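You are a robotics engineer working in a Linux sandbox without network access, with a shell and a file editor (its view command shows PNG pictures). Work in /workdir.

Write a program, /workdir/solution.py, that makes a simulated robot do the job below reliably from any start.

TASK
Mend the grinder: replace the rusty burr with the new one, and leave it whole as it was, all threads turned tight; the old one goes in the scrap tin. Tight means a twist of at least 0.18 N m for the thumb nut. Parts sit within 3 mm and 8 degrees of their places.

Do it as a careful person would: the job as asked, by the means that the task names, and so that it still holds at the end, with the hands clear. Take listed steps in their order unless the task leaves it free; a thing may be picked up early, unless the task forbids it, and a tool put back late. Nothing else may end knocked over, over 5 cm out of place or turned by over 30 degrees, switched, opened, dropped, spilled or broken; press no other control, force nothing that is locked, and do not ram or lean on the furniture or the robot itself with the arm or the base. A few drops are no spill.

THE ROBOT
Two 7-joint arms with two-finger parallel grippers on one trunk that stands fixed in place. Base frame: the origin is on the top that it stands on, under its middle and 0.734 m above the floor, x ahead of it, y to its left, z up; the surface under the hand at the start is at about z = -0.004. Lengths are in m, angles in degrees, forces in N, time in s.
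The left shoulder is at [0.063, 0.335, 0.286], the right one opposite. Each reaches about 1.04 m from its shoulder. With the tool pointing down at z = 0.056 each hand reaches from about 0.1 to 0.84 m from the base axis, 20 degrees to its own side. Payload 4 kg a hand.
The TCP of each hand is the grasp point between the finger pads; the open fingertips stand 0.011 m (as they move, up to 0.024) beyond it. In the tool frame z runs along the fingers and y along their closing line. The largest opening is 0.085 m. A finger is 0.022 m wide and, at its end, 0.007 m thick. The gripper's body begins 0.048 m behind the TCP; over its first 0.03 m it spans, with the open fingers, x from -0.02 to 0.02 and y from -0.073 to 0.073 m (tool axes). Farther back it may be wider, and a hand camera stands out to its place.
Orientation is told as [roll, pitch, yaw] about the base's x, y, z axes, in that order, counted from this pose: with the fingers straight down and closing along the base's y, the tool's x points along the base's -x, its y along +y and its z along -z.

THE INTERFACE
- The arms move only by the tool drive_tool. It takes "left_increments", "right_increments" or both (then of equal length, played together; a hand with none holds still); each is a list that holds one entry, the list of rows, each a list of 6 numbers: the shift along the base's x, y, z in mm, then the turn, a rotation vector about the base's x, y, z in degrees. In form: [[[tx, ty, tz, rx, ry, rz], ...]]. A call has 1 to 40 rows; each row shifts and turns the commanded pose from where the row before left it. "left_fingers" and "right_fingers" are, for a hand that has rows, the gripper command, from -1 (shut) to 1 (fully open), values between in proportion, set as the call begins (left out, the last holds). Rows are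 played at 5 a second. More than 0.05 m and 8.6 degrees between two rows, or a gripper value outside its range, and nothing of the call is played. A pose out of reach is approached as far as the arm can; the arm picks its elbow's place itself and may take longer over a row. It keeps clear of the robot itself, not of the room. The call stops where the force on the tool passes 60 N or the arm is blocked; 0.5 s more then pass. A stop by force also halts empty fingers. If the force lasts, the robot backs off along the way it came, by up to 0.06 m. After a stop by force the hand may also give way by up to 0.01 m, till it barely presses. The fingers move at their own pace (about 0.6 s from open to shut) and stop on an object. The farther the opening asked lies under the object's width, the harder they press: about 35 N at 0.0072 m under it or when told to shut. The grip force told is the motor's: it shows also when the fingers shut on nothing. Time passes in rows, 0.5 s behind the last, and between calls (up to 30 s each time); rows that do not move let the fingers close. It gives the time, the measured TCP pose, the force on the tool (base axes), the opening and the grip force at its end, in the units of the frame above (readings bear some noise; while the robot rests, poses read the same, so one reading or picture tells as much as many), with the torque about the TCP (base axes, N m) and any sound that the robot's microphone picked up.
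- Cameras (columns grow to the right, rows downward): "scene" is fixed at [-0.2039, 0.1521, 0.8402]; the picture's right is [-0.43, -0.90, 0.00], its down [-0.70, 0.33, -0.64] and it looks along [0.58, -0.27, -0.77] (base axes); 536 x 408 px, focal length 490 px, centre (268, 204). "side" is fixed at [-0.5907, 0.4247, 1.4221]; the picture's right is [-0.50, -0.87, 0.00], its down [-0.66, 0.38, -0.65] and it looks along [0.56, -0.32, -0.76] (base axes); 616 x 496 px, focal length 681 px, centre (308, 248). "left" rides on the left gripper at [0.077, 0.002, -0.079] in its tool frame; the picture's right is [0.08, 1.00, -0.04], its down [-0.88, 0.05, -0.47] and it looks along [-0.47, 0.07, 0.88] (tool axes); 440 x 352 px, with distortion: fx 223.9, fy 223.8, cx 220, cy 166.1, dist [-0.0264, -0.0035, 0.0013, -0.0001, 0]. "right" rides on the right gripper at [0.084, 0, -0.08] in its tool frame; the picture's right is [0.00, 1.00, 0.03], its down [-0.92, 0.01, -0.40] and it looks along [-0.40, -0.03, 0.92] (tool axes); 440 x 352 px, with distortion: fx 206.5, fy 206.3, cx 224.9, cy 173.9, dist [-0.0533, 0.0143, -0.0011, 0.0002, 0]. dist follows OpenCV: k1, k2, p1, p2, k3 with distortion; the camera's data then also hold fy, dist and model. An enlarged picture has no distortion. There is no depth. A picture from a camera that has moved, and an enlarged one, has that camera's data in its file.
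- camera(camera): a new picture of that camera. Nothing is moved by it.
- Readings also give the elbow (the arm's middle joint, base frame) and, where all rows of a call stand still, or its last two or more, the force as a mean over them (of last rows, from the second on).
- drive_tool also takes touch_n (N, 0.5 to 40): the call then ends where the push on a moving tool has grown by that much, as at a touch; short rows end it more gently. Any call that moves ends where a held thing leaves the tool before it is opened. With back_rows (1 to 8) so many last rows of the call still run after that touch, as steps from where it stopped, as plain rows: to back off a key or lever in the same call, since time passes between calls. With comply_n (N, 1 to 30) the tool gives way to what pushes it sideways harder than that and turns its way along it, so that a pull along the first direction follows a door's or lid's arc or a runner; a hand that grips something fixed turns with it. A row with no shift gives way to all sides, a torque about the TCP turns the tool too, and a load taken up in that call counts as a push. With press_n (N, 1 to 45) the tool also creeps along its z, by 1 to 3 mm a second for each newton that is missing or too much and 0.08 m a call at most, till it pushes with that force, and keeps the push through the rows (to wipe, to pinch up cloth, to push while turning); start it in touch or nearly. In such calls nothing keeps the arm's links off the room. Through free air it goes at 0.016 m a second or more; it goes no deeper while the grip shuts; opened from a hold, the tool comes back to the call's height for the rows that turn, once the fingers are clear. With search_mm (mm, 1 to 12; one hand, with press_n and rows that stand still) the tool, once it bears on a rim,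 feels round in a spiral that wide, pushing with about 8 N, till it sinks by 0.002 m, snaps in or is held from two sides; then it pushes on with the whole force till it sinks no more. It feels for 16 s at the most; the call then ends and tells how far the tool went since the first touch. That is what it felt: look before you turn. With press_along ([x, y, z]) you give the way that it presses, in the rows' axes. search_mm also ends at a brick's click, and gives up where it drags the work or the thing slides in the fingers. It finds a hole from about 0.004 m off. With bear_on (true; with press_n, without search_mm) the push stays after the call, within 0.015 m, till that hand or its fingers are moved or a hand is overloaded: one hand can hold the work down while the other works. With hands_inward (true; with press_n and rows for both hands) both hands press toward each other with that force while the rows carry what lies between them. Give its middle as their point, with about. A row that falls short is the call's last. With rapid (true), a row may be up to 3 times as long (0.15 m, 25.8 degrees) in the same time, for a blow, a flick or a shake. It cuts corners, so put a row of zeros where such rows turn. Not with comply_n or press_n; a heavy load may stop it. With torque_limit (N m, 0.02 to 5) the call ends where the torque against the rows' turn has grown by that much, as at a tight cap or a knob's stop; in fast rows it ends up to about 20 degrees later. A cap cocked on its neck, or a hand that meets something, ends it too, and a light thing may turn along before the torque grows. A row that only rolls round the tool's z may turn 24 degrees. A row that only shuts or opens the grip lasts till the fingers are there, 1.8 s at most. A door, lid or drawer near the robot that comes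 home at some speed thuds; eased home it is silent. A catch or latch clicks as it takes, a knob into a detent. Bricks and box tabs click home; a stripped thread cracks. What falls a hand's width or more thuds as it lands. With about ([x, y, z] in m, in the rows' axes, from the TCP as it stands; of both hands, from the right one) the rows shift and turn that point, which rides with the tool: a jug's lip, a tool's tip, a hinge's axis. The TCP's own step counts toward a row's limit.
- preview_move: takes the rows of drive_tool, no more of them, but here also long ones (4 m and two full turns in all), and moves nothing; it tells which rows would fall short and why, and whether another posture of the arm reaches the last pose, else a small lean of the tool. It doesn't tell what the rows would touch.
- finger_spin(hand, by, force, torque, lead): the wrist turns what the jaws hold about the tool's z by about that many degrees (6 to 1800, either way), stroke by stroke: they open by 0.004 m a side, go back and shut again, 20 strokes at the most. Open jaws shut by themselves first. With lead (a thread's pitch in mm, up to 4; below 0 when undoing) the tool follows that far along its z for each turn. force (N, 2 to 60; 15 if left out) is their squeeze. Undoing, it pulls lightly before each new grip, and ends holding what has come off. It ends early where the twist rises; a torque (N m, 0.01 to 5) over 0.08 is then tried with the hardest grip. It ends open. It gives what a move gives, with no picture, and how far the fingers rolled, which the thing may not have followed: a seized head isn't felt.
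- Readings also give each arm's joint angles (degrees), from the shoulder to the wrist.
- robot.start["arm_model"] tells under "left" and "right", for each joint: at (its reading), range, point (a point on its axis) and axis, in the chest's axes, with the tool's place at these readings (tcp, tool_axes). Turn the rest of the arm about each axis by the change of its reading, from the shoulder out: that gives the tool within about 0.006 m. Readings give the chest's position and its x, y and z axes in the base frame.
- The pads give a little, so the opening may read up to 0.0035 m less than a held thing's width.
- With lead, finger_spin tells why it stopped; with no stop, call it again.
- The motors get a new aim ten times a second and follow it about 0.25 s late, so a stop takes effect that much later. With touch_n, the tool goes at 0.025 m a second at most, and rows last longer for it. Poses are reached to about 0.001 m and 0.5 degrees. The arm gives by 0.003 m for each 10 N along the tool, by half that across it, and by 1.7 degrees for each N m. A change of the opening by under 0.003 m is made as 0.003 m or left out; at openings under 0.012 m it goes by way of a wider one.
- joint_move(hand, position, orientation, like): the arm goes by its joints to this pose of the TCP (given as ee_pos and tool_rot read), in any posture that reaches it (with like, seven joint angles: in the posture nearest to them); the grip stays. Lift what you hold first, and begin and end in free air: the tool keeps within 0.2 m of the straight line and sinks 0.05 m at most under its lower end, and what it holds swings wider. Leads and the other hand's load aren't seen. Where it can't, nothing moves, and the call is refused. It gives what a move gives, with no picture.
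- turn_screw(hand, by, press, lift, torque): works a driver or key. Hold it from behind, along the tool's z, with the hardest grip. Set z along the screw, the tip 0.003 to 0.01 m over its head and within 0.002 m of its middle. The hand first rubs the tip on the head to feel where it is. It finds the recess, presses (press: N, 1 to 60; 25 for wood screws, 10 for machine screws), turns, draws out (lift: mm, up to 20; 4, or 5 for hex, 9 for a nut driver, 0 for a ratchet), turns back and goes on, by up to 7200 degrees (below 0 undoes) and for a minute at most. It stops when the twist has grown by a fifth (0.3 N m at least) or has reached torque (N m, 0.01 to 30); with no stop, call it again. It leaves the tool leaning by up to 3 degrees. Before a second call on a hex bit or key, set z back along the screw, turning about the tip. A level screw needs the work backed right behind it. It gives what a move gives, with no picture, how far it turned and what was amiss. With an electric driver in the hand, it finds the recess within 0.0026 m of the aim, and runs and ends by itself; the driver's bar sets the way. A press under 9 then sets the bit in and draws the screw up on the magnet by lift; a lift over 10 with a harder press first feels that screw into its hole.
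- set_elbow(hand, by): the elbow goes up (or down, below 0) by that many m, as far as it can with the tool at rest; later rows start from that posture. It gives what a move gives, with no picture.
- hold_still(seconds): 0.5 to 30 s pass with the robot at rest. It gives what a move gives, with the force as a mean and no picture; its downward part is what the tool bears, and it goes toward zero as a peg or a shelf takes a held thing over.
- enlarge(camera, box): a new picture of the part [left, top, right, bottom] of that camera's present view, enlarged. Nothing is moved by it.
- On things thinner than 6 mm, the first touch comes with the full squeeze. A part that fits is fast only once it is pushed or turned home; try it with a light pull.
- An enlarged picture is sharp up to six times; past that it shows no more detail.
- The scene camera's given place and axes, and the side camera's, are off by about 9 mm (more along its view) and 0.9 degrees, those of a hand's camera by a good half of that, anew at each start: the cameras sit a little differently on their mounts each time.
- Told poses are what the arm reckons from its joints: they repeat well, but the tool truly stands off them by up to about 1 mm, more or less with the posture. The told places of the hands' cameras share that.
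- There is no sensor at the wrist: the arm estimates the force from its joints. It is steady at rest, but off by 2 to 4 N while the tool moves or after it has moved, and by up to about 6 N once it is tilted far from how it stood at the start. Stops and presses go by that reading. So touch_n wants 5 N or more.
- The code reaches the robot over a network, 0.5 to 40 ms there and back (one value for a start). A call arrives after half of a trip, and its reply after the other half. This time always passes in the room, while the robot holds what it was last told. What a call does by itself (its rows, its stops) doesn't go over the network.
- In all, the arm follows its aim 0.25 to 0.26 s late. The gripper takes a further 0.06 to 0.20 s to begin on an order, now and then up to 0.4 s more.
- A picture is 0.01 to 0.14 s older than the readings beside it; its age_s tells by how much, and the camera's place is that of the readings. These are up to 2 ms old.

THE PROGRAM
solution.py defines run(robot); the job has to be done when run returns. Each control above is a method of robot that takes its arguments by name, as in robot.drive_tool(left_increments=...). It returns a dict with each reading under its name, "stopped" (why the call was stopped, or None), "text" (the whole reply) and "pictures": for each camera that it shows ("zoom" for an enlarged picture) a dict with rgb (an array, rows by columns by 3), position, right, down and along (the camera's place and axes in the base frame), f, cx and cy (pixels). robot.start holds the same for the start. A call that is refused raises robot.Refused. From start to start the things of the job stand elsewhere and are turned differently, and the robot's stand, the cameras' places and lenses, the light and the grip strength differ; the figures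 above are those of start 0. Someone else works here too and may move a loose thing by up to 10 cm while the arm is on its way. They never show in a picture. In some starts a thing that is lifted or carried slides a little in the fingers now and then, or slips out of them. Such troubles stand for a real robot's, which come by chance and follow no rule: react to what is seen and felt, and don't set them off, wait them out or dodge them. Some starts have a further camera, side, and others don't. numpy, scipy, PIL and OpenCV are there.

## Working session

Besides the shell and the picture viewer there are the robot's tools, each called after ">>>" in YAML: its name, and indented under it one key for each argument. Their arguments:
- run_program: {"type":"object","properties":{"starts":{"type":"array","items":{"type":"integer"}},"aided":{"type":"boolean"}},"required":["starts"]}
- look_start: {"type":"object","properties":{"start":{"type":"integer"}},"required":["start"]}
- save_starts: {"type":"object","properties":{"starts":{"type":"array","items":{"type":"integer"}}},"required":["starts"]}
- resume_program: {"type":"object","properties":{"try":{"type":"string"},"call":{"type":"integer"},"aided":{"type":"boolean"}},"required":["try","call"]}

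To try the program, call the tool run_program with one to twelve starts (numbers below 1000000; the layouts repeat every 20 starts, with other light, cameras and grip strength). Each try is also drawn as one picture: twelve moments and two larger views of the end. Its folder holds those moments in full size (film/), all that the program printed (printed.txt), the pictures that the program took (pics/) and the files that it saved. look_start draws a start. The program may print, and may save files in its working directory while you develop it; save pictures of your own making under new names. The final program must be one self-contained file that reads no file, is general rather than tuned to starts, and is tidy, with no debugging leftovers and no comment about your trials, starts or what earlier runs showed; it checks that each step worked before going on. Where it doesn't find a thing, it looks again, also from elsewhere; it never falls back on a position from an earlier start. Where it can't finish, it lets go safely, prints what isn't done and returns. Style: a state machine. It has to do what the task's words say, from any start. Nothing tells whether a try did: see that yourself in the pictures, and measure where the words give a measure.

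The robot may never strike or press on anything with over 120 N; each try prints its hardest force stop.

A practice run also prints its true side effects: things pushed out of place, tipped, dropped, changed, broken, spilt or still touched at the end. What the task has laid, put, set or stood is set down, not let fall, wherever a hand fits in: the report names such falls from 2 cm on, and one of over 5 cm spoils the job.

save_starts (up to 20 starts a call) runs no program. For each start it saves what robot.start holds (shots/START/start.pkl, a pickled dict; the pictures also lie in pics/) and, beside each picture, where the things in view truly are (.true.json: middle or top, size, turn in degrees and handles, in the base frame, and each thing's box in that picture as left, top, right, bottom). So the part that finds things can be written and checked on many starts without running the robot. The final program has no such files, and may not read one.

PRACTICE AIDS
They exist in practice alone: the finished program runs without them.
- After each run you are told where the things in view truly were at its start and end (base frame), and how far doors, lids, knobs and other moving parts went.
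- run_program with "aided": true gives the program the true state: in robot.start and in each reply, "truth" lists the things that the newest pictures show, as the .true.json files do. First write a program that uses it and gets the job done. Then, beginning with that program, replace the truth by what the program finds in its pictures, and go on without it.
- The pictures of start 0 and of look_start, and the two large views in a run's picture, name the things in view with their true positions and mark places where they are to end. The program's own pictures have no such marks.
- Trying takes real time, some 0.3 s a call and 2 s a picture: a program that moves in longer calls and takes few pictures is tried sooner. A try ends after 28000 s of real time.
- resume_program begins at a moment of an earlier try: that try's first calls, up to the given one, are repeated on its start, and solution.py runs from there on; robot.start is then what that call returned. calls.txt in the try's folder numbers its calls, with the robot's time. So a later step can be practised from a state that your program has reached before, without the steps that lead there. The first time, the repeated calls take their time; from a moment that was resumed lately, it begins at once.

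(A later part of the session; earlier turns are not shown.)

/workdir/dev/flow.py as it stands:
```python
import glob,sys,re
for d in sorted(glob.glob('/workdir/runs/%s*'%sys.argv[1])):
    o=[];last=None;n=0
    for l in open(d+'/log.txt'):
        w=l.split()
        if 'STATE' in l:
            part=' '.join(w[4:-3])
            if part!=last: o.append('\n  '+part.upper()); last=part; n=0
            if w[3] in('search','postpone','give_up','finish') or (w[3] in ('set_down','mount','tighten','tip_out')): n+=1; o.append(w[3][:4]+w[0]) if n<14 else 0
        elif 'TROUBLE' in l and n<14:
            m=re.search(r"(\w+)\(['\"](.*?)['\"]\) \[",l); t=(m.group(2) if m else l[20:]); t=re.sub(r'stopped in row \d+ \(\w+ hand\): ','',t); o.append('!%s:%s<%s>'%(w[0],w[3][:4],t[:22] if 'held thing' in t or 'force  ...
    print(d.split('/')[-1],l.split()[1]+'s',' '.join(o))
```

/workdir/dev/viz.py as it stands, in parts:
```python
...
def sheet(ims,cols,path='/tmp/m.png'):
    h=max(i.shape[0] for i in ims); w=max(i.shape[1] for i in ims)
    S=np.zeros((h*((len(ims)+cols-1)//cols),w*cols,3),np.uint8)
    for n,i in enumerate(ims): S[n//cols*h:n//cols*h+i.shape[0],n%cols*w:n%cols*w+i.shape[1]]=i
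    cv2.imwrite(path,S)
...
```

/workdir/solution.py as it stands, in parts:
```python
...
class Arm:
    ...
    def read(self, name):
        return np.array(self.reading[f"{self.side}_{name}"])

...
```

```bash
cd /workdir; cat src/60_states.py
```

```text
# ---------------------------------------------------------------- the state machine

TIGHT = 0.18  # N m


class Job(Bench):
    """Each state is a method that returns the next one.  steps lists the parts and where they have to go."""

    def __init__(self, robot):
        super().__init__(robot)
        self.steps = [(self.nut, "table"), (self.crank, "table"), (self.hopper, "table"), (self.old, "tin"),
                      (self.new, "grinder"), (self.hopper, "grinder"), (self.crank, "grinder"), (self.nut, "grinder")]
        self.setbacks = self.effort = 0

    def run(self):
        state = self.start
        while state:
            try:
                state = state()
            except (Trouble, ValueError, self.robot.Refused) as trouble:
                print("Setback:", trouble)
                self.setbacks += 1
                state = self.recover
            self.effort += 1
            if state and (self.setbacks > 10 or self.effort > 90):
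                state = self.give_up

    @property
    def part(self):
        return self.steps[0][0]

    @property
    def goal(self):
        return self.steps[0][1]

    def start(self):
        for _ in range(2):
            self.arm, self.idle = self.idle, self.arm
            self.arm.jaws(0.085)
            self.park()
        return self.survey

    def survey(self):
        """Look over the table, and find the leaflet and the tin."""
        for arm in self.tour(LOOKOUTS[self.setbacks % 2]):
            self.views += arm.look_round()
            arm.white[:] = white_of([view for view in self.views if view.white is arm.white])
        self.backdrop = np.mean([palette(view.colours) for view in self.views], 0)
        leaflet, self.tin = find_leaflet(self.views, self.table), find_tin(self.views, self.table)
        self.known[1:] = [body for body in (leaflet, self.tin) if body]
        if not self.tin:
            raise Trouble("the scrap tin is not to be seen")
        return self.measure

    def measure(self):
        """Measure the grinder closely, and with it the table's height and the hand's camera; find the new burr."""
        for hopper in self.candidates(self.views, self.hopper, self.table + self.hopper.seat, (0.95, 1, 1.05)):
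            self.stand_grinder(hopper)
            self.use_better(lambda arm: self.best_grasp(arm, self.hopper, "table")[1], 0.9)
            if self.calibrate(hopper, sized=False):
                break
        else:
            raise Trouble("the grinder is not to be seen")
        self.stand_grinder(hopper)
        self.table = self.base.at[2]
        self.sight_tin(self.views)
        cranks = [self.crank.moved(upright(self.crank.at, yaw)) for yaw in span(180, 2)]
        self.crank.frame = self.arm.look(self.nut, 0.085).best_of(cranks, MM, [self.nut, self.hopper]).frame
        self.known += self.grinder()
        for part in (self.crank, self.hopper):
            if not self.sight_part(part, 0.002):
                raise Trouble(f"the {part.name} is not to be seen")
            part.seat_yaw = yaw_of(part.frame)
        self.stand_grinder(hopper)
        burrs = self.candidates(self.views, self.new, self.table)
        self.new.frame, self.new.place = (burrs[0].frame, "table") if burrs else (self.tin.frame, "lost")
        if burrs:
            sharpest = max(self.views, key=lambda view: view.match(self.new, np.zeros((1, 3)), MM)[0])
            self.new.learn_colours(sharpest, self.new.frame)
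        self.known.append(self.new)
        return self.approach

    def approach(self):
        """Bring the better placed hand over the next part, and see just where that is."""
        part = self.part
        if part.place == "lost":
            return self.search
        self.use_better(lambda arm: self.best_grasp(arm, part, self.goal)[1], 0.3)
        if not self.arm.calibrated and not any(map(self.calibrate, self.landmarks())):
            part.place = part.place if part.place == "grinder" else "lost"
            raise Trouble(f"the {self.arm.side} hand's camera could not be checked")
        self.grasp, merit = self.best_grasp(self.arm, part, self.goal)
        if merit <= 0:
            return self.postpone
        if part is self.nut and part.place == "grinder":
            self.stroke = self.best_stroke()
            self.grasp = part.grasp(self.stroke[0] - yaw_of(part.frame))
        self.arm.jaws(self.grasp.opening)
        self.travel(shifted(part.frame @ self.grasp.tool, Z * self.hover(part)))
        if part.place != "grinder":
            return self.grip if self.sight_part(part, 0.018) else self.search
        self.sight_grinder()
        self.sight_part(part)
        return self.grip

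    def search(self):
        """Look for a part that is not where it was."""
        part = self.part
        part.place = "lost"
        if self.find_on_shaft(part):
            return self.approach
        return self.next_step if self.find_loose(part) else self.postpone

    def postpone(self):
        """A part cannot be seen or reached: move others first, as it may lie in or under one of them."""
        part = self.part
        if part.place == "grinder":
            raise Trouble(f"the {part.name} is out of reach")
        part.place = "lost"
        covers = [cover for cover in (self.crank, self.hopper) if cover.place == "grinder"]
        if self.goal != "grinder" and self.steps[1][0].place == "grinder":
            self.steps[:2] = self.steps[1], self.steps[0]
        elif self.tippings and covers and norm((part.at - self.base.at)[:2]) < 0.08:
            self.steps[:0] = [(other, "table") for other in (*covers, part)] + [(c, "grinder") for c in covers[::-1]]
        elif self.tippings and self.hopper.place == "table":
            self.steps.insert(0, (self.hopper, "table"))
        else:
            self.setbacks += 1
            raise Trouble(f"the {part.name} cannot be seen or reached")
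        return self.approach

    def grip(self):
        arm, part = self.arm, self.part
        if part.place == "grinder" and part is not self.nut:
            raised = self.over_seat(part) * (self.over_seat(part) > 0.005)
            part.frame = upright(self.seat(part)[:3, 3] + Z * raised, yaw_of(part.frame))
        goal = part.frame @ self.grasp.tool
        self.misses.append(goal)
        arm.move(shifted(goal, Z * (arm.tool - goal)[2, 3]))
        if arm.feel(goal, 0.03, 9):
            if (arm.tool - goal)[2, 3] > 0.004:
                raise Trouble(f"the fingers met something on their way to the {part.name}")
            arm.rise(MM)
        self.close()
        self.tried, self.misses = [], []
        self.grasp.tool = inverse(part.frame) @ arm.tool
        if part is self.nut and part.place == "grinder":
            return self.unscrew
        part.place = "hand"
        return self.lift

    def close(self):
        self.arm.jaws(0)
        width = self.grasp.width
        if self.arm.opening < 0.002 or abs(self.arm.opening - width) > 0.003 + 0.45 * width * self.grasp.rough:
            raise Trouble(f"the fingers missed the {self.part.name}")

    def unscrew(self):
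        """Turn the nut off stroke by stroke, till it follows a light pull."""
        arm, (low, high) = self.arm, self.stroke
        turns = max(0, self.over_seat(self.nut) / THREAD_PITCH)
        start = shifted(arm.aim, -Z * THREAD_PITCH * turns)
        while turns < 16:
            arm.roll(high - low, THREAD_PITCH * (high - low) / 360)
            turns += (high - low) / 360
            arm.jaws(self.grasp.opening)
            arm.roll(low - high)
            goal = shifted(start, Z * THREAD_PITCH * min(turns, 6))
            arm.move(goal)
            self.close()
            if turns > 6.3:
                arm.feel(shifted(goal, Z * 0.005), MM)
                if (arm.tool - goal)[2, 3] > 0.0025:
                    self.nut.place = "hand"
                    return self.lift
        raise Trouble("the thumb nut does not come off")

    def lift(self):
        """Raise the part straight up, clear of the shaft if it is on it."""
        part = self.part.moved(self.held_frame)
        on_shaft = norm((part.at - self.base.at)[:2]) < 0.03
        height = self.base.top + 0.015 if on_shaft else self.floor(part.middle)[1] + 0.04
        self.arm.rise(max(height - part.bottom, 0), touch_n=10)
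        if not self.holding():
            raise Trouble(f"the {self.part.name} left the fingers")
        stands = not self.part.fallen and not self.grasp.rough
        sits_well = stands and self.sight_in_hand() and self.setbacks % 3 < 2
        if stands and self.part is self.hopper and self.missing and self.tippings:
            return self.tip_out
        return self.mount if self.goal == "grinder" and sits_well else self.set_down

    def tip_out(self):
        """Tip the hopper over, low above clear table, so that a missing part that lies in it slides out."""
        self.tippings -= 1
        spot, sweep = self.best_sweep()
        self.travel(sweep[0])
        self.missing.frame, self.missing.place = upright(spot), "table"
        self.arm.go(sweep)
        self.arm.go(sweep[::-1])
        return self.set_down

    def set_down(self):
        """Stand the part in the tin, or else on the table."""
        arm, part, place = self.arm, self.part, "table"
        if self.goal == "tin":
            frame, merit = self.best_put(self.tin.at, "tin")
            if merit > 0:
                self.stand_off(shifted(frame @ self.grasp.tool, Z * 0.08), 0.07)
                looks = itertools.chain([[arm.look(self.tin, 0.06)]], self.prowl(self.tin))
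                if not any(map(self.sight_tin, looks)):
                    raise Trouble("the scrap tin is not to be seen")
                frame, merit = self.best_put(self.tin.at + Z * TIN_FLOOR, "tin")
                place = "tin" if merit > 0 else "table"
        if place == "tin":
            self.travel(shifted(frame @ self.grasp.tool, Z * 0.045))
        else:
            frame = self.reach_free_spot(shared=self.goal != "table")
        self.sight_in_hand()
        goal = frame @ self.grasp.tool
        touched = arm.feel(shifted(goal, Z * 0.012), 0.03, 9) or arm.feel(shifted(goal, -Z * 0.015))
        if not self.holding():
            raise Trouble(f"the {part.name} left the fingers")
        if not touched or (arm.tool - goal)[2, 3] > 0.012 + 0.02 * self.grasp.rough + 0.004 * self.setbacks:
            if place == "table":  # keep off this spot from now on
                self.known.append(part.moved(shifted(frame, Z * 0.04)))
            raise Trouble(f"the {part.name} did not come down on the {place}")
        self.let_go(place)
        return self.check

    def let_go(self, place):
        arm, part, frame = self.arm, self.part, self.held_frame
        if tilt_of(frame) < 30:
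            frame = upright(frame[:3, 3], yaw_of(frame))
        part.place, part.frame = place, frame
        if place != "grinder":
            part.frame = shifted(frame, Z * (self.floor(part.middle)[1] - part.bottom))
        if abs(arm.aim[2, 1]) > 0.3:  # the lower finger needs room to open
            arm.rise(0.006)
        arm.jaws(self.grasp.opening)
        clear = arm.aim @ self.grasp.retreat
        arm.go(straight(arm.aim, clear, 0.015) + straight(clear, shifted(clear, Z * self.hover(part)), 0.015))

    def mount(self):
        """Lower the part over the shaft, down to its seat."""
        arm, part = self.arm, self.part
        if part is self.nut:
            self.stroke = self.best_stroke()
            part.seat_yaw = self.stroke[1] - heading(self.grasp.tool)
        elif not part.period:
            part.seat_yaw = yaw_of(self.best_put(self.seat(part)[:3, 3], "grinder")[0])

        def over(height):
            return shifted(self.seat(part), Z * height) @ self.grasp.tool

        if self.access(arm, part, "grinder", [over(0)], self.grasp.opening)[0] <= 0:
            return self.set_down
        clear = self.clearing(part)
        self.stand_off(over(clear + 0.025), 0.04)
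        self.sight_grinder()
        arm.move(over(clear + 0.025))
        arm.move(over(clear + 0.012))
        if not self.sight_in_hand():
            return self.set_down
        arm.move(over(clear + 0.004), 0.005)
        goal = over(-0.005)
        for attempt in range(6):
            arm.feel(goal, 0.003)
            if not self.holding():
                raise Trouble(f"the {part.name} left the fingers")
            if self.over_seat(part) < {self.nut: 0.009, self.crank: 0.005}.get(part, 0.0035):
                break
            if attempt % 2:
                arm.drive(REST, press_n=8, search_mm=3, press_along=[0, 0, -1])
                goal = shifted(goal, (arm.tool - goal)[:3, 3] * [0.8, 0.8, 0])
            else:
                arm.move(shifted(goal, Z * ((arm.tool - goal)[2, 3] + 0.003)))
        else:
            raise Trouble(f"the {part.name} does not go down the shaft")
        if part is self.nut:
            return self.start_thread
        self.let_go("grinder")
        return self.check

    def start_thread(self):
        """Give the nut its first stroke, about its own axis, before letting go of it."""
        arm, nut, (low, high) = self.arm, self.nut, self.stroke
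        nut.frame, pressed = upright(self.held_frame[:3, 3]), shifted(arm.aim, -Z * MM)
        stopped = arm.follow([turned(pressed, -Z * angle, nut.at) for angle in np.arange(0, high - low, 8)])
        nut.place = "grinder"
        if stopped:
            raise Trouble(stopped)
        arm.jaws(self.grasp.opening)
        arm.move(nut.frame @ nut.grasp(low).tool)
        return self.screw_on

    def screw_on(self):
        """Turn the nut down with a light grip, stroke by stroke, till it is seen to go no lower."""
        arm, nut, (low, high) = self.arm, self.nut, self.stroke
        feed, heights = THREAD_PITCH * (high - low) / 360, []
        recent = int(1.2 * THREAD_PITCH / feed) + 1
        while len(heights) * feed < 0.012:
            arm.roll((high - heading(arm.aim) + 30) % 360 - 30)
            if not self.sight_part(nut, 0.002):
                raise Trouble("the thumb nut is not on the shaft")
            heights.append(self.over_seat(nut))
            arm.move(upright(nut.at) @ nut.grasp(high).tool)
            if len(heights) > recent and heights[-1] < 0.002 and heights[-1 - recent] - heights[-1] < recent * feed / 2:
                return self.tighten
            if len(heights) * feed > 0.005 and min(heights) > max(heights[0] - 0.0015, 0.002):
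                break
            arm.jaws(self.grasp.width - 0.004)
            arm.roll(low - high, -feed)
            arm.jaws(self.grasp.opening)
        raise Trouble("the thumb nut does not run down its thread")

    def tighten(self):
        """Twist the nut with the hardest grip.  The twist that it took is what goes when the fingers open."""
        arm, (low, high), twists = self.arm, self.stroke, [0.0]
        for _ in range(int(min(high - low, 120) / 8)):
            self.close()
            arm.roll(-8)
            loaded = arm.twist
            arm.jaws(self.grasp.opening)
            twists.append(loaded - arm.twist)
            if sorted(twists)[-2] > 1.4 * TIGHT:
                break
        if sorted(twists)[-2] < 1.1 * TIGHT:
            return self.screw_on
        print(f"The thumb nut took a twist of {sorted(twists)[-2]:.2f} N m.")
        arm.rise(HOVER)
        return self.check

    def check(self):
        """See that the part is where it was put."""
        part = self.part
        if not self.sight_part(part, 0.006 if part.place == "grinder" else 0.012):
            return self.search
        if part.place == "grinder":
            askew = part.period and abs(wrap(yaw_of(part.frame) - part.seat_yaw)) > 5
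            if askew or self.over_seat(part) > 0.006:
                raise Trouble(f"the {part.name} does not sit in its place")
        return self.next_step

    def next_step(self):
        part = self.part
        if part.place == "tin" and not self.in_tin(part):
            part.place = "table"
        if part.place == self.goal and (part.place == "tin" or not part.fallen):
            self.steps.pop(0)
            self.setbacks = self.effort = 0
        elif self.setbacks % 3 == 2:
            self.setbacks += 1
        return self.approach if self.steps else self.finish

    def recover(self):
        """After a setback: draw the hand clear, and take the step up again from where things are."""
        self.arm.drive(REST)
        if not self.steps:
            return None
        if self.new not in self.known:
            return self.start
        if self.holding():
            return self.lift
        if self.held:
            self.part.frame = self.held_frame
        if self.held or self.setbacks % 3 == 0 and self.part.palettes:
            self.part.place = "lost"
        self.withdraw()
        return self.approach

    def withdraw(self):
        """Open the fingers, once they no longer pull on the shaft, and raise the hand."""
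        arm = self.arm
        if 0.002 < arm.opening < 0.012:
            arm.feel(shifted(arm.aim, -Z * 0.12), 0.004, 7)
        arm.jaws(max(arm.opening, self.grasp.opening) if self.grasp else 0.085)
        arm.follow(straight(arm.aim, shifted(arm.aim, Z * np.clip(0.27 - arm.tool[2, 3], 0, 0.12)), 0.02))

    def finish(self):
        print("The grinder is mended.")
        self.travel(self.arm.home)

    def give_up(self):
        """Put down what is held, where it meets a support, and tell what is left."""
        print("Not done:", "; ".join(f"{part.name} to the {goal}" for part, goal in self.steps))
        with contextlib.suppress(Trouble, ValueError, self.robot.Refused):
            if self.holding():
                self.lift()
                self.reach_free_spot(shared=False)
        with contextlib.suppress(self.robot.Refused):
            if self.holding():
                self.arm.feel(shifted(self.arm.aim, Z * (self.table - self.arm.aim[2, 3])), 0.005)
            self.withdraw()


def run(robot):
    Job(robot).run()
```

```bash
cd /workdir; cat dev/viz.py; cat dev/lg.sh; cat dev/hooks.py; ls runs/038_start2022 | head; ls runs/038_start2022/pics | wc -l
```

```text
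import sys; sys.path.insert(0,'/workdir/dev')
from main import *
import json,pickle,glob
np.set_printoptions(precision=2,suppress=True,linewidth=200)
def load(path,fix,fingers=()):
    p=json.load(open(path+'.json')); p['rgb']=cv2.imread(path+'.png')[:,:,::-1].copy(); return View(p,fix,1.0,fingers)
def overlay(view,bodies,others=(),k=2,label=None):
    im=cv2.resize(np.ascontiguousarray(view.rgb[:,:,::-1]),None,fx=k,fy=k,interpolation=cv2.INTER_CUBIC)
    for b in bodies:
        P,_=b.edges(view.eye,[o for o in [*bodies,*others,*view.fingers] if o is not b])
        for u in (view.project(P)+.5)*k-.5: cv2.circle(im,tuple(np.clip(np.round(u*16),-1e6,1e6).astype(int).tolist()),14,(0,255,0),-1,cv2.LINE_AA,4)
    if label: cv2.putText(im,label,(4,18),0,0.55,(255,255,0),2)
    return im
def sheet(ims,cols,path='/tmp/m.png'):
    h=max(i.shape[0] for i in ims); w=max(i.shape[1] for i in ims)
    S=np.zeros((h*((len(ims)+cols-1)//cols),w*cols,3),np.uint8)
    for n,i in enumerate(ims): S[n//cols*h:n//cols*h+i.shape[0],n%cols*w:n%cols*w+i.shape[1]]=i
    cv2.imwrite(path,S)
import main as _m
_m.TIN=TIN=tray(111,85)
def job_at(path):
    class U(pickle.Unpickler):
        def persistent_load(s,k): return None if k=='robot' else getattr(_m,k)
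    return U(open(path,'rb')).load()
def pic_of(d,n):
    calls=[int(l.split()[0].strip(':.')) for l in open(d+'/calls.txt') if 'enlarge' in l]
    return sorted(glob.glob(d+'/pics/*zoom.png'),key=lambda p:int(p.split('/')[-1].split('_')[0]))[calls.index(n) if n in calls else int(np.argmin(abs(np.array(calls)-n)))][:-4]
SH={'thumb nut':'NUT','grinder crank':'CRANK','brass hopper':'HOPPER','burr':'BURR','grinder base':'BASE'}
def fit_at(run,n):
    d='/workdir/runs/'+run; r=pickle.load(open(d+'/fits/%03d.pkl'%n,'rb'))
    return load(pic_of(d,n),r['fix'],[Body(fingers(r['opening']),r['tool'])]),Body(getattr(_m,SH[r['name']]),r['frame'],r['scale']),r
Bar.pieces=cached_property(lambda s:[s.corners()]); Bar.pieces.__set_name__(Bar,"pieces")
def upd(j):
    j.visited=[]
    j.known[0]=Limb(STAND,pose())
    for p,q in zip(j.parts,grinder_parts()):
        for k,v in q.__dict__.items(): p.__dict__.setdefault(k,v)
        p.lies=q.lies; p.__class__=type(q)
    return j
def bname(b): return getattr(b,'name',None) or next((k for k in 'STAND LEAFLET CASE BASE'.split() if getattr(_m,k) is b.shape),type(b).__name__)
_job_at=job_at
def job_at(p):
    j=_job_at(p); j.__dict__.setdefault('misses',[]); j.__dict__.setdefault('tippings',3); j.__dict__.setdefault('tried',[]); [a.__dict__.setdefault('snags',[]) for a in (j.arm,j.idle)]; return j
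#!/bin/bash
awk -v a=$2 -v b=$3 '$1>=a && $1<=b' /workdir/runs/$1/log.txt | sed -E "s/ +/ /g; s/\[ /[/g; s/ \]/]/g; s/,//g; s/ q \[[^]]*\]//; s/stopped in //; s/\((left|right) hand\): //; s/the force on the tool changed.*/TOUCH/; s/'//g; s/(left|right)_fingers/f/; s/\. drive//" | cut -c1-${4:-150}
# ======== development hooks (not part of the final program)
import time as _time, pickle as _pickle, traceback as _tb, os as _os
np.set_printoptions(precision=1, suppress=True, linewidth=250)
_LOG=open('log.txt','w'); _T={}; _K={}; _N=[0]; _t=[0.0]; _JOB=[None]
_os.makedirs('fits',exist_ok=True); _os.makedirs('state',exist_ok=True)
def _log(*a): print('%3d %5.0f'%(_N[0],_t[0]),*a,file=_LOG,flush=True)
class _Robot:
    def __init__(s,r): s.r=r; s.start=r.start; s.Refused=r.Refused; s.upd(r.start)
    def upd(s,o):
        for t in o.get('truth') or []: _T[t['name']]=dict(t,n=_N[0])
    def __getattr__(s,name):
        def call(**kw):
            _N[0]+=1
            try: o=getattr(s.r,name)(**kw)
            except s.Refused as e: _log('REFUSED',name,str(e)[:150]); raise
            s.upd(o); _t[0]=o.get('time',_t[0])
            if name not in ('enlarge','camera','preview_move'):
                h=kw.get('hand') or ('left' if 'left_increments' in kw else 'right')
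                extra=[x for x in o['text'].split('\n') if not x.startswith(('time','left_','right_','chest','left joints','right joints'))]
                opts={k:(round(v,2) if isinstance(v,float) else v) for k,v in kw.items() if 'increments' not in k and k not in('hand','like','position','orientation')}
                _log('   .',name[:5],h[0],len(kw.get(h+'_increments',[[]])[0]),opts or '',np.array(o[h+'_ee_pos'])*1000,o[h+'_tool_rot'],'F',o[h+'_contact_force'],'Mz',o[h+'_ft_torque'][2],'w %.1f'%(o[h+'_gripper_width']*1000),o[h+'_finger_force'],'q',np.array(o[h+'_joint angles']).astype(int),extra or '')
                if 'heard' in o['text']: _log('HEARD',extra)
            return o
        return call
_NAMES={id(NUT):['thumb nut'],id(CRANK):['grinder crank'],id(HOPPER):['brass hopper'],id(BURR):['burr','rusty burr'],id(BASE):['grinder base']}
_fit=View.fit
def _fit2(self,body,shifts,turns=(),others=()):
    import inspect
    share=_fit(self,body,shifts,turns,others); who=inspect.stack()[1].function
    if who=='calibrate': return share
    c=body.moved(pose()).corners(); mid=(c.min(0)+c.max(0))/2
    if body.shape is BASE: mid[2]=c.max(0)[2]/2
    mid=carry(body.frame,mid); names=_NAMES.get(id(body.shape),['?']); ts=[_T[n] for n in names if n in _T]; tr=''
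    if ts:
        t=min(ts,key=lambda t:norm(mid-t['centre'])); tr='ERR %s yaw %.0f tilt(true) %s%s'%((mid-t['centre'])*1000,wrap(yaw_of(body.frame)-t['yaw']),t['tilt'],'' if t['n']==_N[0] else ' stale')
        if body.shape is NUT: tr+=' nutyaw %s'%t['yaw']
    _log('fit',who,names[0],'%.2f'%share,body.at*1000,'yaw %.1f tilt %.1f'%(yaw_of(body.frame),tilt_of(body.frame)),tr)
    im=np.ascontiguousarray(self.rgb[:,:,::-1]).copy()
    P,_=body.edges(self.eye,[*others,*self.fingers])
    for u in self.project(P): cv2.circle(im,tuple(np.clip(np.round(u*16),-1e6,1e6).astype(int).tolist()),10,(0,255,0),-1,cv2.LINE_AA,4)
    cv2.putText(im,'%d %s %.2f'%(_N[0],who,share),(4,16),0,.5,(255,255,0),1); _K[_N[0]]=k=_K.get(_N[0],-1)+1; tag='%03d'%_N[0]+('_%d'%k if k else ''); cv2.imwrite('fits/%s.jpg'%tag,im)
    _pickle.dump(dict(frame=body.frame,scale=body.scale,name=names[0],fix=self.fix.copy(),tool=_JOB[0].arm.tool,opening=_JOB[0].arm.opening,who=who,truth=dict(_T)),open('fits/%s.pkl'%tag,'wb'))
    return share
View.fit=_fit2
_cal=calibrate
def calibrate(views,body,point,sized):
    w=_cal(views,body,point,sized); _log('CAL',len(views),'worst %.2f'%(w*1000),'fix',views[0].fix[:3]*1000,np.degrees(views[0].fix[3:]),'at',body.at*1000,'s %.4f'%body.scale); return w
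_SHAPES=dict(NUT=NUT,CRANK=CRANK,HOPPER=HOPPER,BURR=BURR,BASE=BASE,CASE=CASE,LEAFLET=LEAFLET,STAND=STAND)
class _P(_pickle.Pickler):
    def persistent_id(s,o):
        if isinstance(o,_Robot): return 'robot'
        for k,v in _SHAPES.items():
            if o is v: return k
        if isinstance(o,type) and o.__name__ in ('Job','Tin','Crank','Limb','Grasp','Arm','Part','Body','View','Bar','Lathe'): return o.__name__
def _wrap_state(name):
    f=getattr(Job,name)
    def g(self,*a):
        if len(self.steps)!=_STEP[0]: _STEP[:]=len(self.steps),_N[0]
        if _N[0]-_STEP[1]>450+130*(_STEP[0] in (8,1)) and name!='give_up': self.setbacks=99
        _log('STATE',name,self.steps[0][0].name if self.steps else '',self.arm.side,'cpu %.0f'%_time.process_time())
        if self.tin: self.tin.colour; self.tin.view=None
        v,self.views=self.views,[]; _P(open('state/%03d_%s.pkl'%(_N[0],name),'wb')).dump(self); self.views=v
        try: return f(self,*a)
        except Exception as e: _log('TROUBLE',name,repr(e),[(x.name,x.lineno) for x in _tb.extract_tb(e.__traceback__)][1:]); raise
    setattr(Job,name,g)
for _n in 'start survey measure approach search grip unscrew lift set_down mount screw_on tighten check recover finish give_up postpone start_thread tip_out'.split():
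    if hasattr(Job,_n): _wrap_state(_n)
_MODE=open('/workdir/dev/mode.txt').read().split(); _rng=np.random.default_rng(); _dropped=set()
_travel=Bench.travel
_WHEN=[m for m in _MODE if m.isdigit()]
for _m in _MODE:
    if _m.startswith('pick'): _WHEN=list(_rng.choice(_WHEN,int(_m[4:]),replace=False))
class _Cap(BaseException): pass
_STEP=[8,0]
def _travel2(self,goal):
    if 'drop' in _MODE and self.held and len(self.steps) not in _dropped and str(len(self.steps)) in _WHEN:
        _dropped.add(len(self.steps)); arm=self.arm; path=arm.route(arm.aim,goal,self.obstacles(),self.load())
        if 'low' in _MODE:
            f=self.reach_free_spot(False); g=shifted(f@self.grasp.tool,Z*.06); _travel(self,g)
            ax=g[:3,0] if self.held is self.crank else g[:3,1]; a=_rng.uniform(50,62)*(1 if self.held.pitch==0 else -1)
            arm.follow(straight(arm.aim,turned(g,ax*a,g[:3,3])))
        elif 'tinside' in _MODE:
            h=self.tin.shape[0].high[:2]; k=_rng.integers(2); p=_rng.uniform(-1,1,2)*h; p[k]=_rng.choice([-1,1])*(h[k]+_rng.choice([-1,1,1])*_rng.uniform(.012,.02))
            f,m=self.best_put(carry(self.tin.frame,[*p,.034]),'tin')
            if m<=0 or not self.reach(f@self.grasp.tool): _dropped.discard(len(self.steps)); return _travel(self,goal)
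        elif 'hop' in _MODE:
            a=_rng.uniform(0,360); arm.follow(straight(arm.aim,shifted(arm.aim,turn(Z,a)[:,0]*_rng.uniform(.02,.03))))
        else:
            arm.follow(path[:_rng.integers(1,min(len(path),12))]); arm.follow(straight(arm.aim,turned(arm.aim,np.r_[_rng.normal(size=2)*7,0],arm.aim[:3,3])))
        arm.jaws(.06); arm.jaws(0); raise Trouble('TEST DROP')
    _travel(self,goal)
Bench.travel=_travel2
_meas=Job.measure
def _meas2(self):
    s=_meas(self); L=[b for b in self.known if b.shape is LEAFLET]; e=lambda b,n,k='centre': round(1000*norm((b.middle-_T[n][k])[:2])) if n in _T else '?'
    _log('FRONT tin',e(self.tin,'scrap','top'),np.array(self.tin.colour),'leaflet',[(e(b,'grinder leaflet'),round(wrap(yaw_of(b.frame)-_T['grinder leaflet']['yaw']))) for b in L],'burr',self.new.place,e(self.new,'burr'),'crank',round(wrap(self.crank.seat_yaw-_T['grinder crank']['yaw'])),'hopper',round(wrap(self.hopper.seat_yaw-_T['brass hopper']['yaw'],120)),'table %.1f'%(1000*(self.table-_T['grinder base']['foot_top_z'][0])),'setbacks',self.setbacks)
    return None if 'endm' in _MODE else s
Job.measure=_meas2
_next=Job.next_step
def _next2(self):
    s=_next(self)
    return None if 'end%d'%len(self.steps) in _MODE else s
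Job.next_step=_next2
def run(robot):
    r=_Robot(robot); t0=_time.time(); res='/workdir/dev/resume.txt'
    if 'arm_model' not in robot.start or robot.start.get('time',1)>0.5:
        path=open(res).read().strip()
        class U(_pickle.Unpickler):
            def persistent_load(s,k): return r if k=='robot' else globals()[k]
        job=U(open(path,'rb')).load(); n,name=_os.path.basename(path)[:-4].split('_',1); _N[0]=int(n); job.start=getattr(job,name); job.known[0]=Limb(STAND,pose()); job.visited=[]; job.setbacks=job.effort=0
    else: job=Job(r)
    _JOB[0]=job
    if 'start' in job.__dict__:
        first=job.__dict__.pop('start'); Job.start=lambda self:first
    import builtins; globals()["print"]=lambda *a,**k: builtins.print(*a,**k) if k or a[0]!="Setback:" else None
    job.run(); _log('END real %.0f'%(_time.time()-t0))
calls.txt
film
film.png
fits
log.txt
pics
printed.txt
solution.py
state
2178
```

```bash
cd /workdir/dev; python flow.py 038_start2022 | cut -c1-330 | head -12; grep -n "STATE grip thumb" ../runs/038_start2022/log.txt | head -12; ls ../runs/038_start2022/state | sort -n | head -40 | tr '\n' ' '
```

```text
038_start2022 3668s 
  THUMB NUT set_121 !124:set_<TEST DROP> sear127 !140:grip<the fingers met something on their way to the th> !148:grip<the fingers met something on their way to the th> sear151 post273 
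  CRANK set_293 
  THUMB NUT sear300 !323:appr<the hand did not follow> !340:grip<the fingers met something on their way to the th> !348:grip<the fingers met something on their way to the th> sear351 post469 
  HOPPER tip_484 set_489 
  THUMB NUT !521:grip<the fingers missed the thumb nut> sear527 !576:grip<the fingers met something on their way to the th> !584:grip<the fingers met something on their way to the th> sear587 post739 
  RUSTY BURR set_748 
  THUMB NUT sear760 !775:grip<the fingers met something on their way to the th> !783:grip<the fingers met something on their way to the th> !791:grip<the fingers met something on their way to the th> sear794 post954 
  HOPPER tip_964 set_967 
  THUMB NUT sear994 !1040:grip<the fingers met something on their way to the th> !1048:grip<the fingers met something on their way to the th> !1056:grip<the fingers met something on their way to the th> sear1059 post1198 
  HOPPER tip_1209 set_1212 
  THUMB NUT sear1238 !1283:grip<the fingers met something on their way to the th> !1291:grip<the fingers met something on their way to the th> !1299:grip<the fingers met something on their way to the th> sear1302 post1443 
57: 68   125 STATE grip thumb nut right cpu 19
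172:138   268 STATE grip thumb nut right cpu 36
184:146   287 STATE grip thumb nut right cpu 43
578:338   596 STATE grip thumb nut right cpu 107
590:346   614 STATE grip thumb nut right cpu 115
873:518   879 STATE grip thumb nut left cpu 150
1002:574   970 STATE grip thumb nut right cpu 176
1014:582   990 STATE grip thumb nut right cpu 184
1450:773  1236 STATE grip thumb nut right cpu 240
1462:781  1257 STATE grip thumb nut right cpu 248
1474:789  1277 STATE grip thumb nut right cpu 257
2041:1038  1634 STATE grip thumb nut right cpu 332
000_start.pkl 006_survey.pkl 048_measure.pkl 064_approach.pkl 068_grip.pkl 071_unscrew.pkl 119_lift.pkl 121_set_down.pkl 124_recover.pkl 127_approach.pkl 127_search.pkl 135_approach.pkl 138_grip.pkl 140_recover.pkl 143_approach.pkl 146_grip.pkl 148_recover.pkl 151_approach.pkl 151_search.pkl 273_approach.pkl 273_postpone.pkl 288_grip.pkl 291_lift.pkl 293_set_down.pkl 299_check.pkl 300_approach.pkl 300_search.pkl 310_approach.pkl 323_recover.pkl 326_approach.pkl 338_grip.pkl 340_recover.pkl 343_approach.pkl 346_grip.pkl 348_recover.pkl 351_approach.pkl 351_search.pkl 469_approach.pkl 469_postpone.pkl 479_grip.pkl 
```

```bash
cd /workdir/dev; bash lg.sh 038_start2022 133 152 200 | grep -v "fit recognise" | tail -32; python - <<'E'
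from viz import *
ims=[cv2.imread('/workdir/runs/038_start2022/fits/%s.jpg'%n) for n in ('138','146','338','518')]
sheet(ims,2)
E
```

```text
134 249 fit tip_about thumb nut 0.86 [432.2 224.5 10.9] yaw 80.8 tilt 88.9 ERR [0.6 1. 2.] yaw -179 tilt(true) 90 nutyaw -100.0
134 249 fit tip_about thumb nut 0.79 [432.8 224. 9.2] yaw 82.7 tilt 85.9 ERR [1.2 0.6 0.9] yaw -177 tilt(true) 90 nutyaw -100.0
134 249 fit tip_about thumb nut 0.75 [432.8 224. 9.3] yaw 80.6 tilt 85.8 ERR [1.2 0.6 1.] yaw -179 tilt(true) 90 nutyaw -100.0
134 249 fit tip_about thumb nut 0.75 [432.9 223.6 7.8] yaw 81.1 tilt 85.8 ERR [1.3 0.1 -0.5] yaw -179 tilt(true) 90 nutyaw -100.0
134 249 fit tip_about thumb nut 0.74 [432.8 224.2 9.8] yaw 79.6 tilt 85.9 ERR [1.2 0.7 1.5] yaw 180 tilt(true) 90 nutyaw -100.0
135 249 STATE approach thumb nut right cpu 28
136 262  r 1 {f: -0.08} [441.6 219.4 63.] [0.1 20.1 -64.9] F [1.9 -0.8 -0.9] Mz -0.04 w 39.2 0.0 
137 268  r 27 [444.2 221.5 80.9] [0.1 0.0 141.0] F [1.4 0.3 -1.1] Mz -0.04 w 39.2 0.0 
138 268 fit sight thumb nut 0.75 [432.9 223.9 11.5] yaw 79.5 tilt 92.3 ERR [1.2 0.2 2.2] yaw 179 tilt(true) 90 nutyaw -100.0
138 268 STATE grip thumb nut right cpu 36
139 270  r 3 [445.5 220.9 80.] [1.6 -3.2 139.6] F [1.0 -0.2 -0.6] Mz -0.05 w 39.2 0.0 
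140 272  r 4 {touch_n: 9} [446. 221.4 42.] [1.0 -3.1 139.6] F [1.2 0.5 1.4] Mz -0.12 w 39.2 0.1 ["row 2 TOUCH
140 272 TROUBLE grip Trouble(the fingers met something on their way to the thumb nut) [(grip 1677)]
140 272 STATE recover thumb nut right cpu 36
141 273  r 2 [445.5 221.1 42.] [1.4 -3.0 139.7] F [1.1 1.4 2.6] Mz -0.11 w 39.7 1.3 
142 274  r 1 {f: -0.07} [445.5 221.1 42.] [1.4 -3.0 139.7] F [1.1 1.3 2.5] Mz -0.12 w 39.7 0.1 
143 276  r 9 [445.8 220.6 160.8] [1.6 -3.0 139.6] F [-0.4 0.2 -2.3] Mz -0.1 w 39.2 0.0 
143 276 STATE approach thumb nut right cpu 36
144 284  r 1 {f: -0.08} [445.7 220.7 160.8] [1.5 -3.0 139.6] F [-0.5 0.2 -2.3] Mz -0.1 w 39.2 0.0 
145 287  r 13 [442.3 222.7 80.5] [-0.2 -0.1 -160.5] F [-0.7 -0.4 0.1] Mz 0.02 w 39.2 0.1 
146 287 fit sight thumb nut 0.70 [432.8 224.7 11.5] yaw 80.4 tilt 92.9 ERR [1.2 1.1 2.1] yaw -180 tilt(true) 90 nutyaw -100.0
146 287 STATE grip thumb nut right cpu 43
147 289  r 3 [442.2 222.7 80.5] [-0.2 -0.1 -159.6] F [-0.2 -0.5 1.2] Mz 0.06 w 39.2 0.0 
148 291  r 4 {touch_n: 9} [441.7 222.5 41.6] [-0.4 -0.5 -159.6] F [-0.6 -0.9 1.1] Mz 0.27 w 39.2 0.6 ["row 2 TOUCH
148 291 TROUBLE grip Trouble(the fingers met something on their way to the thumb nut) [(grip 1677)]
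148 291 STATE recover thumb nut right cpu 43
149 292  r 2 [441.9 222.6 41.7] [-0.5 -0.5 -159.6] F [-0.3 -0.5 0.5] Mz 0.28 w 39.2 0.3 
150 293  r 1 {f: -0.08} [441.9 222.6 41.7] [-0.5 -0.5 -159.6] F [-0.4 -0.6 0.6] Mz 0.28 w 39.2 0.3 
151 295  r 9 [442.1 221.8 161.3] [-0.5 -0.4 -159.6] F [1.2 0.5 -1.5] Mz -0.09 w 39.2 0.1 
151 295 STATE approach thumb nut right cpu 43
151 295 STATE search thumb nut right cpu 43
152 298  r 10 [441.8 222.6 231.6] [0.0 5.2 -124.8] F [0.6 1.4 -2.0] Mz -0.11 w 39.2 0.0 
```

View /tmp/m.png

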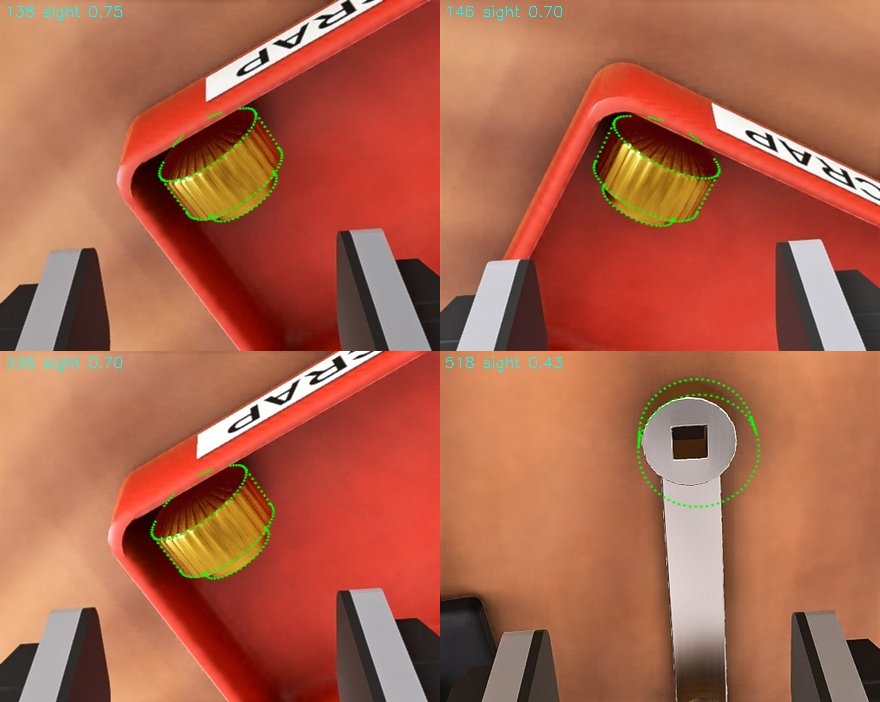

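```bash
cd /workdir; echo none > dev/mode.txt; rm -rf runs/038_*/pics runs/037_*/pics; cat dev/build.py; python dev/build.py final; wc -l solution.py; awk 'length>120' solution.py | wc -l; python -m pyflakes solution.py 2>&1 | head; grep -n -i -E "hook|truth|debug|open\(|pickle|start [0-9]|trial run" solution.py | head; python - <<'E'
import ast,re
s=open('/workdir/solution.py').read(); t=ast.parse(s)
names=[n.name for n in ast.walk(t) if isinstance(n,(ast.FunctionDef,ast.ClassDef))]+[x.id for n in t.body if isinstance(n,ast.Assign) for y in n.targets for x in ast.walk(y) if isinstance(x,ast.Name)]
print([n for n in set(names) if len(re.findall(r'\b'+n+r'\b',s))<2])
E
cat src/00_head.py; df -h /workdir | tail -1
```

```text
import glob,sys
src='\n\n'.join(open(f).read() for f in sorted(glob.glob('/workdir/src/*.py')))
open('/workdir/dev/main.py','w').write(src)
if len(sys.argv)>1:
    extra='' if sys.argv[1]=='final' else '\n\n'+open('/workdir/dev/'+sys.argv[1]).read()
    open('/workdir/solution.py','w').write(src+extra)
1932 solution.py
0
python3.13: No module named pyflakes
[]
"""Mend the coffee grinder: swap its rusty burr for the new one.

A state machine (class Job) takes the thumb nut, the crank and the hopper off, lays the
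rusty burr in the scrap tin, and builds the grinder up again with the new burr.  Every part
is measured in the hand camera's pictures, by fitting its edges, just before it is gripped,
while it is held, and after it is let go.  Lengths are in m and angles in degrees, unless
said otherwise; a pose is a 4 x 4 matrix.
"""
import contextlib
import itertools
from functools import cached_property

import cv2
import numpy as np
from scipy.ndimage import gaussian_filter
from scipy.optimize import least_squares
from scipy.spatial.transform import Rotation

MM = 0.001
X, Y, Z = np.eye(3)


# ---------------------------------------------------------------- poses

def pose(at=(0, 0, 0), axes=np.eye(3)):
    result = np.eye(4)
    result[:3, :3], result[:3, 3] = axes, at
    return result


def turn(axis, angle):
    return Rotation.from_rotvec(np.asarray(axis, float) * angle, degrees=True).as_matrix()


def turn_between(a, b):
    """The rotation vector that takes pose a's axes to pose b's."""
    return Rotation.from_matrix(b[:3, :3] @ a[:3, :3].T).as_rotvec(degrees=True)


def upright(at, yaw=0.0):
    return pose(at, turn(Z, yaw))


def shifted(frame, by):
    return pose(frame[:3, 3] + by, frame[:3, :3])


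def turned(frame, by, about):
    """The pose after the rotation vector by has acted about a point."""
    axes = turn(by, 1)
    return pose(about + axes @ (frame[:3, 3] - about), axes @ frame[:3, :3])


def inverse(frame):
    return pose(-frame[:3, :3].T @ frame[:3, 3], frame[:3, :3].T)


def carry(frame, points):
    return np.asarray(points) @ frame[:3, :3].T + frame[:3, 3]


def norm(vectors):
    return np.sqrt(np.einsum("...i,...i", vectors, vectors))


def unit(vectors):
    return vectors / np.maximum(norm(vectors), 1e-12)[..., None]


def bearing(vector):
    return np.degrees(np.arctan2(vector[1], vector[0]))


def yaw_of(frame):
    return bearing(frame[:3, 0])


def tilt_of(frame):
    return np.degrees(np.arccos(np.clip(frame[2, 2], -1, 1)))


def wrap(angle, period=360.0):
    return (angle + period / 2) % period - period / 2


def grid(*axes):
    return np.stack(np.meshgrid(*axes, indexing="ij"), -1).reshape(-1, len(axes))


def span(half, step):
    return np.arange(-round(half / step), round(half / step) + 1) * step
/dev/vda        252G  7.2G   74G   9% /
```

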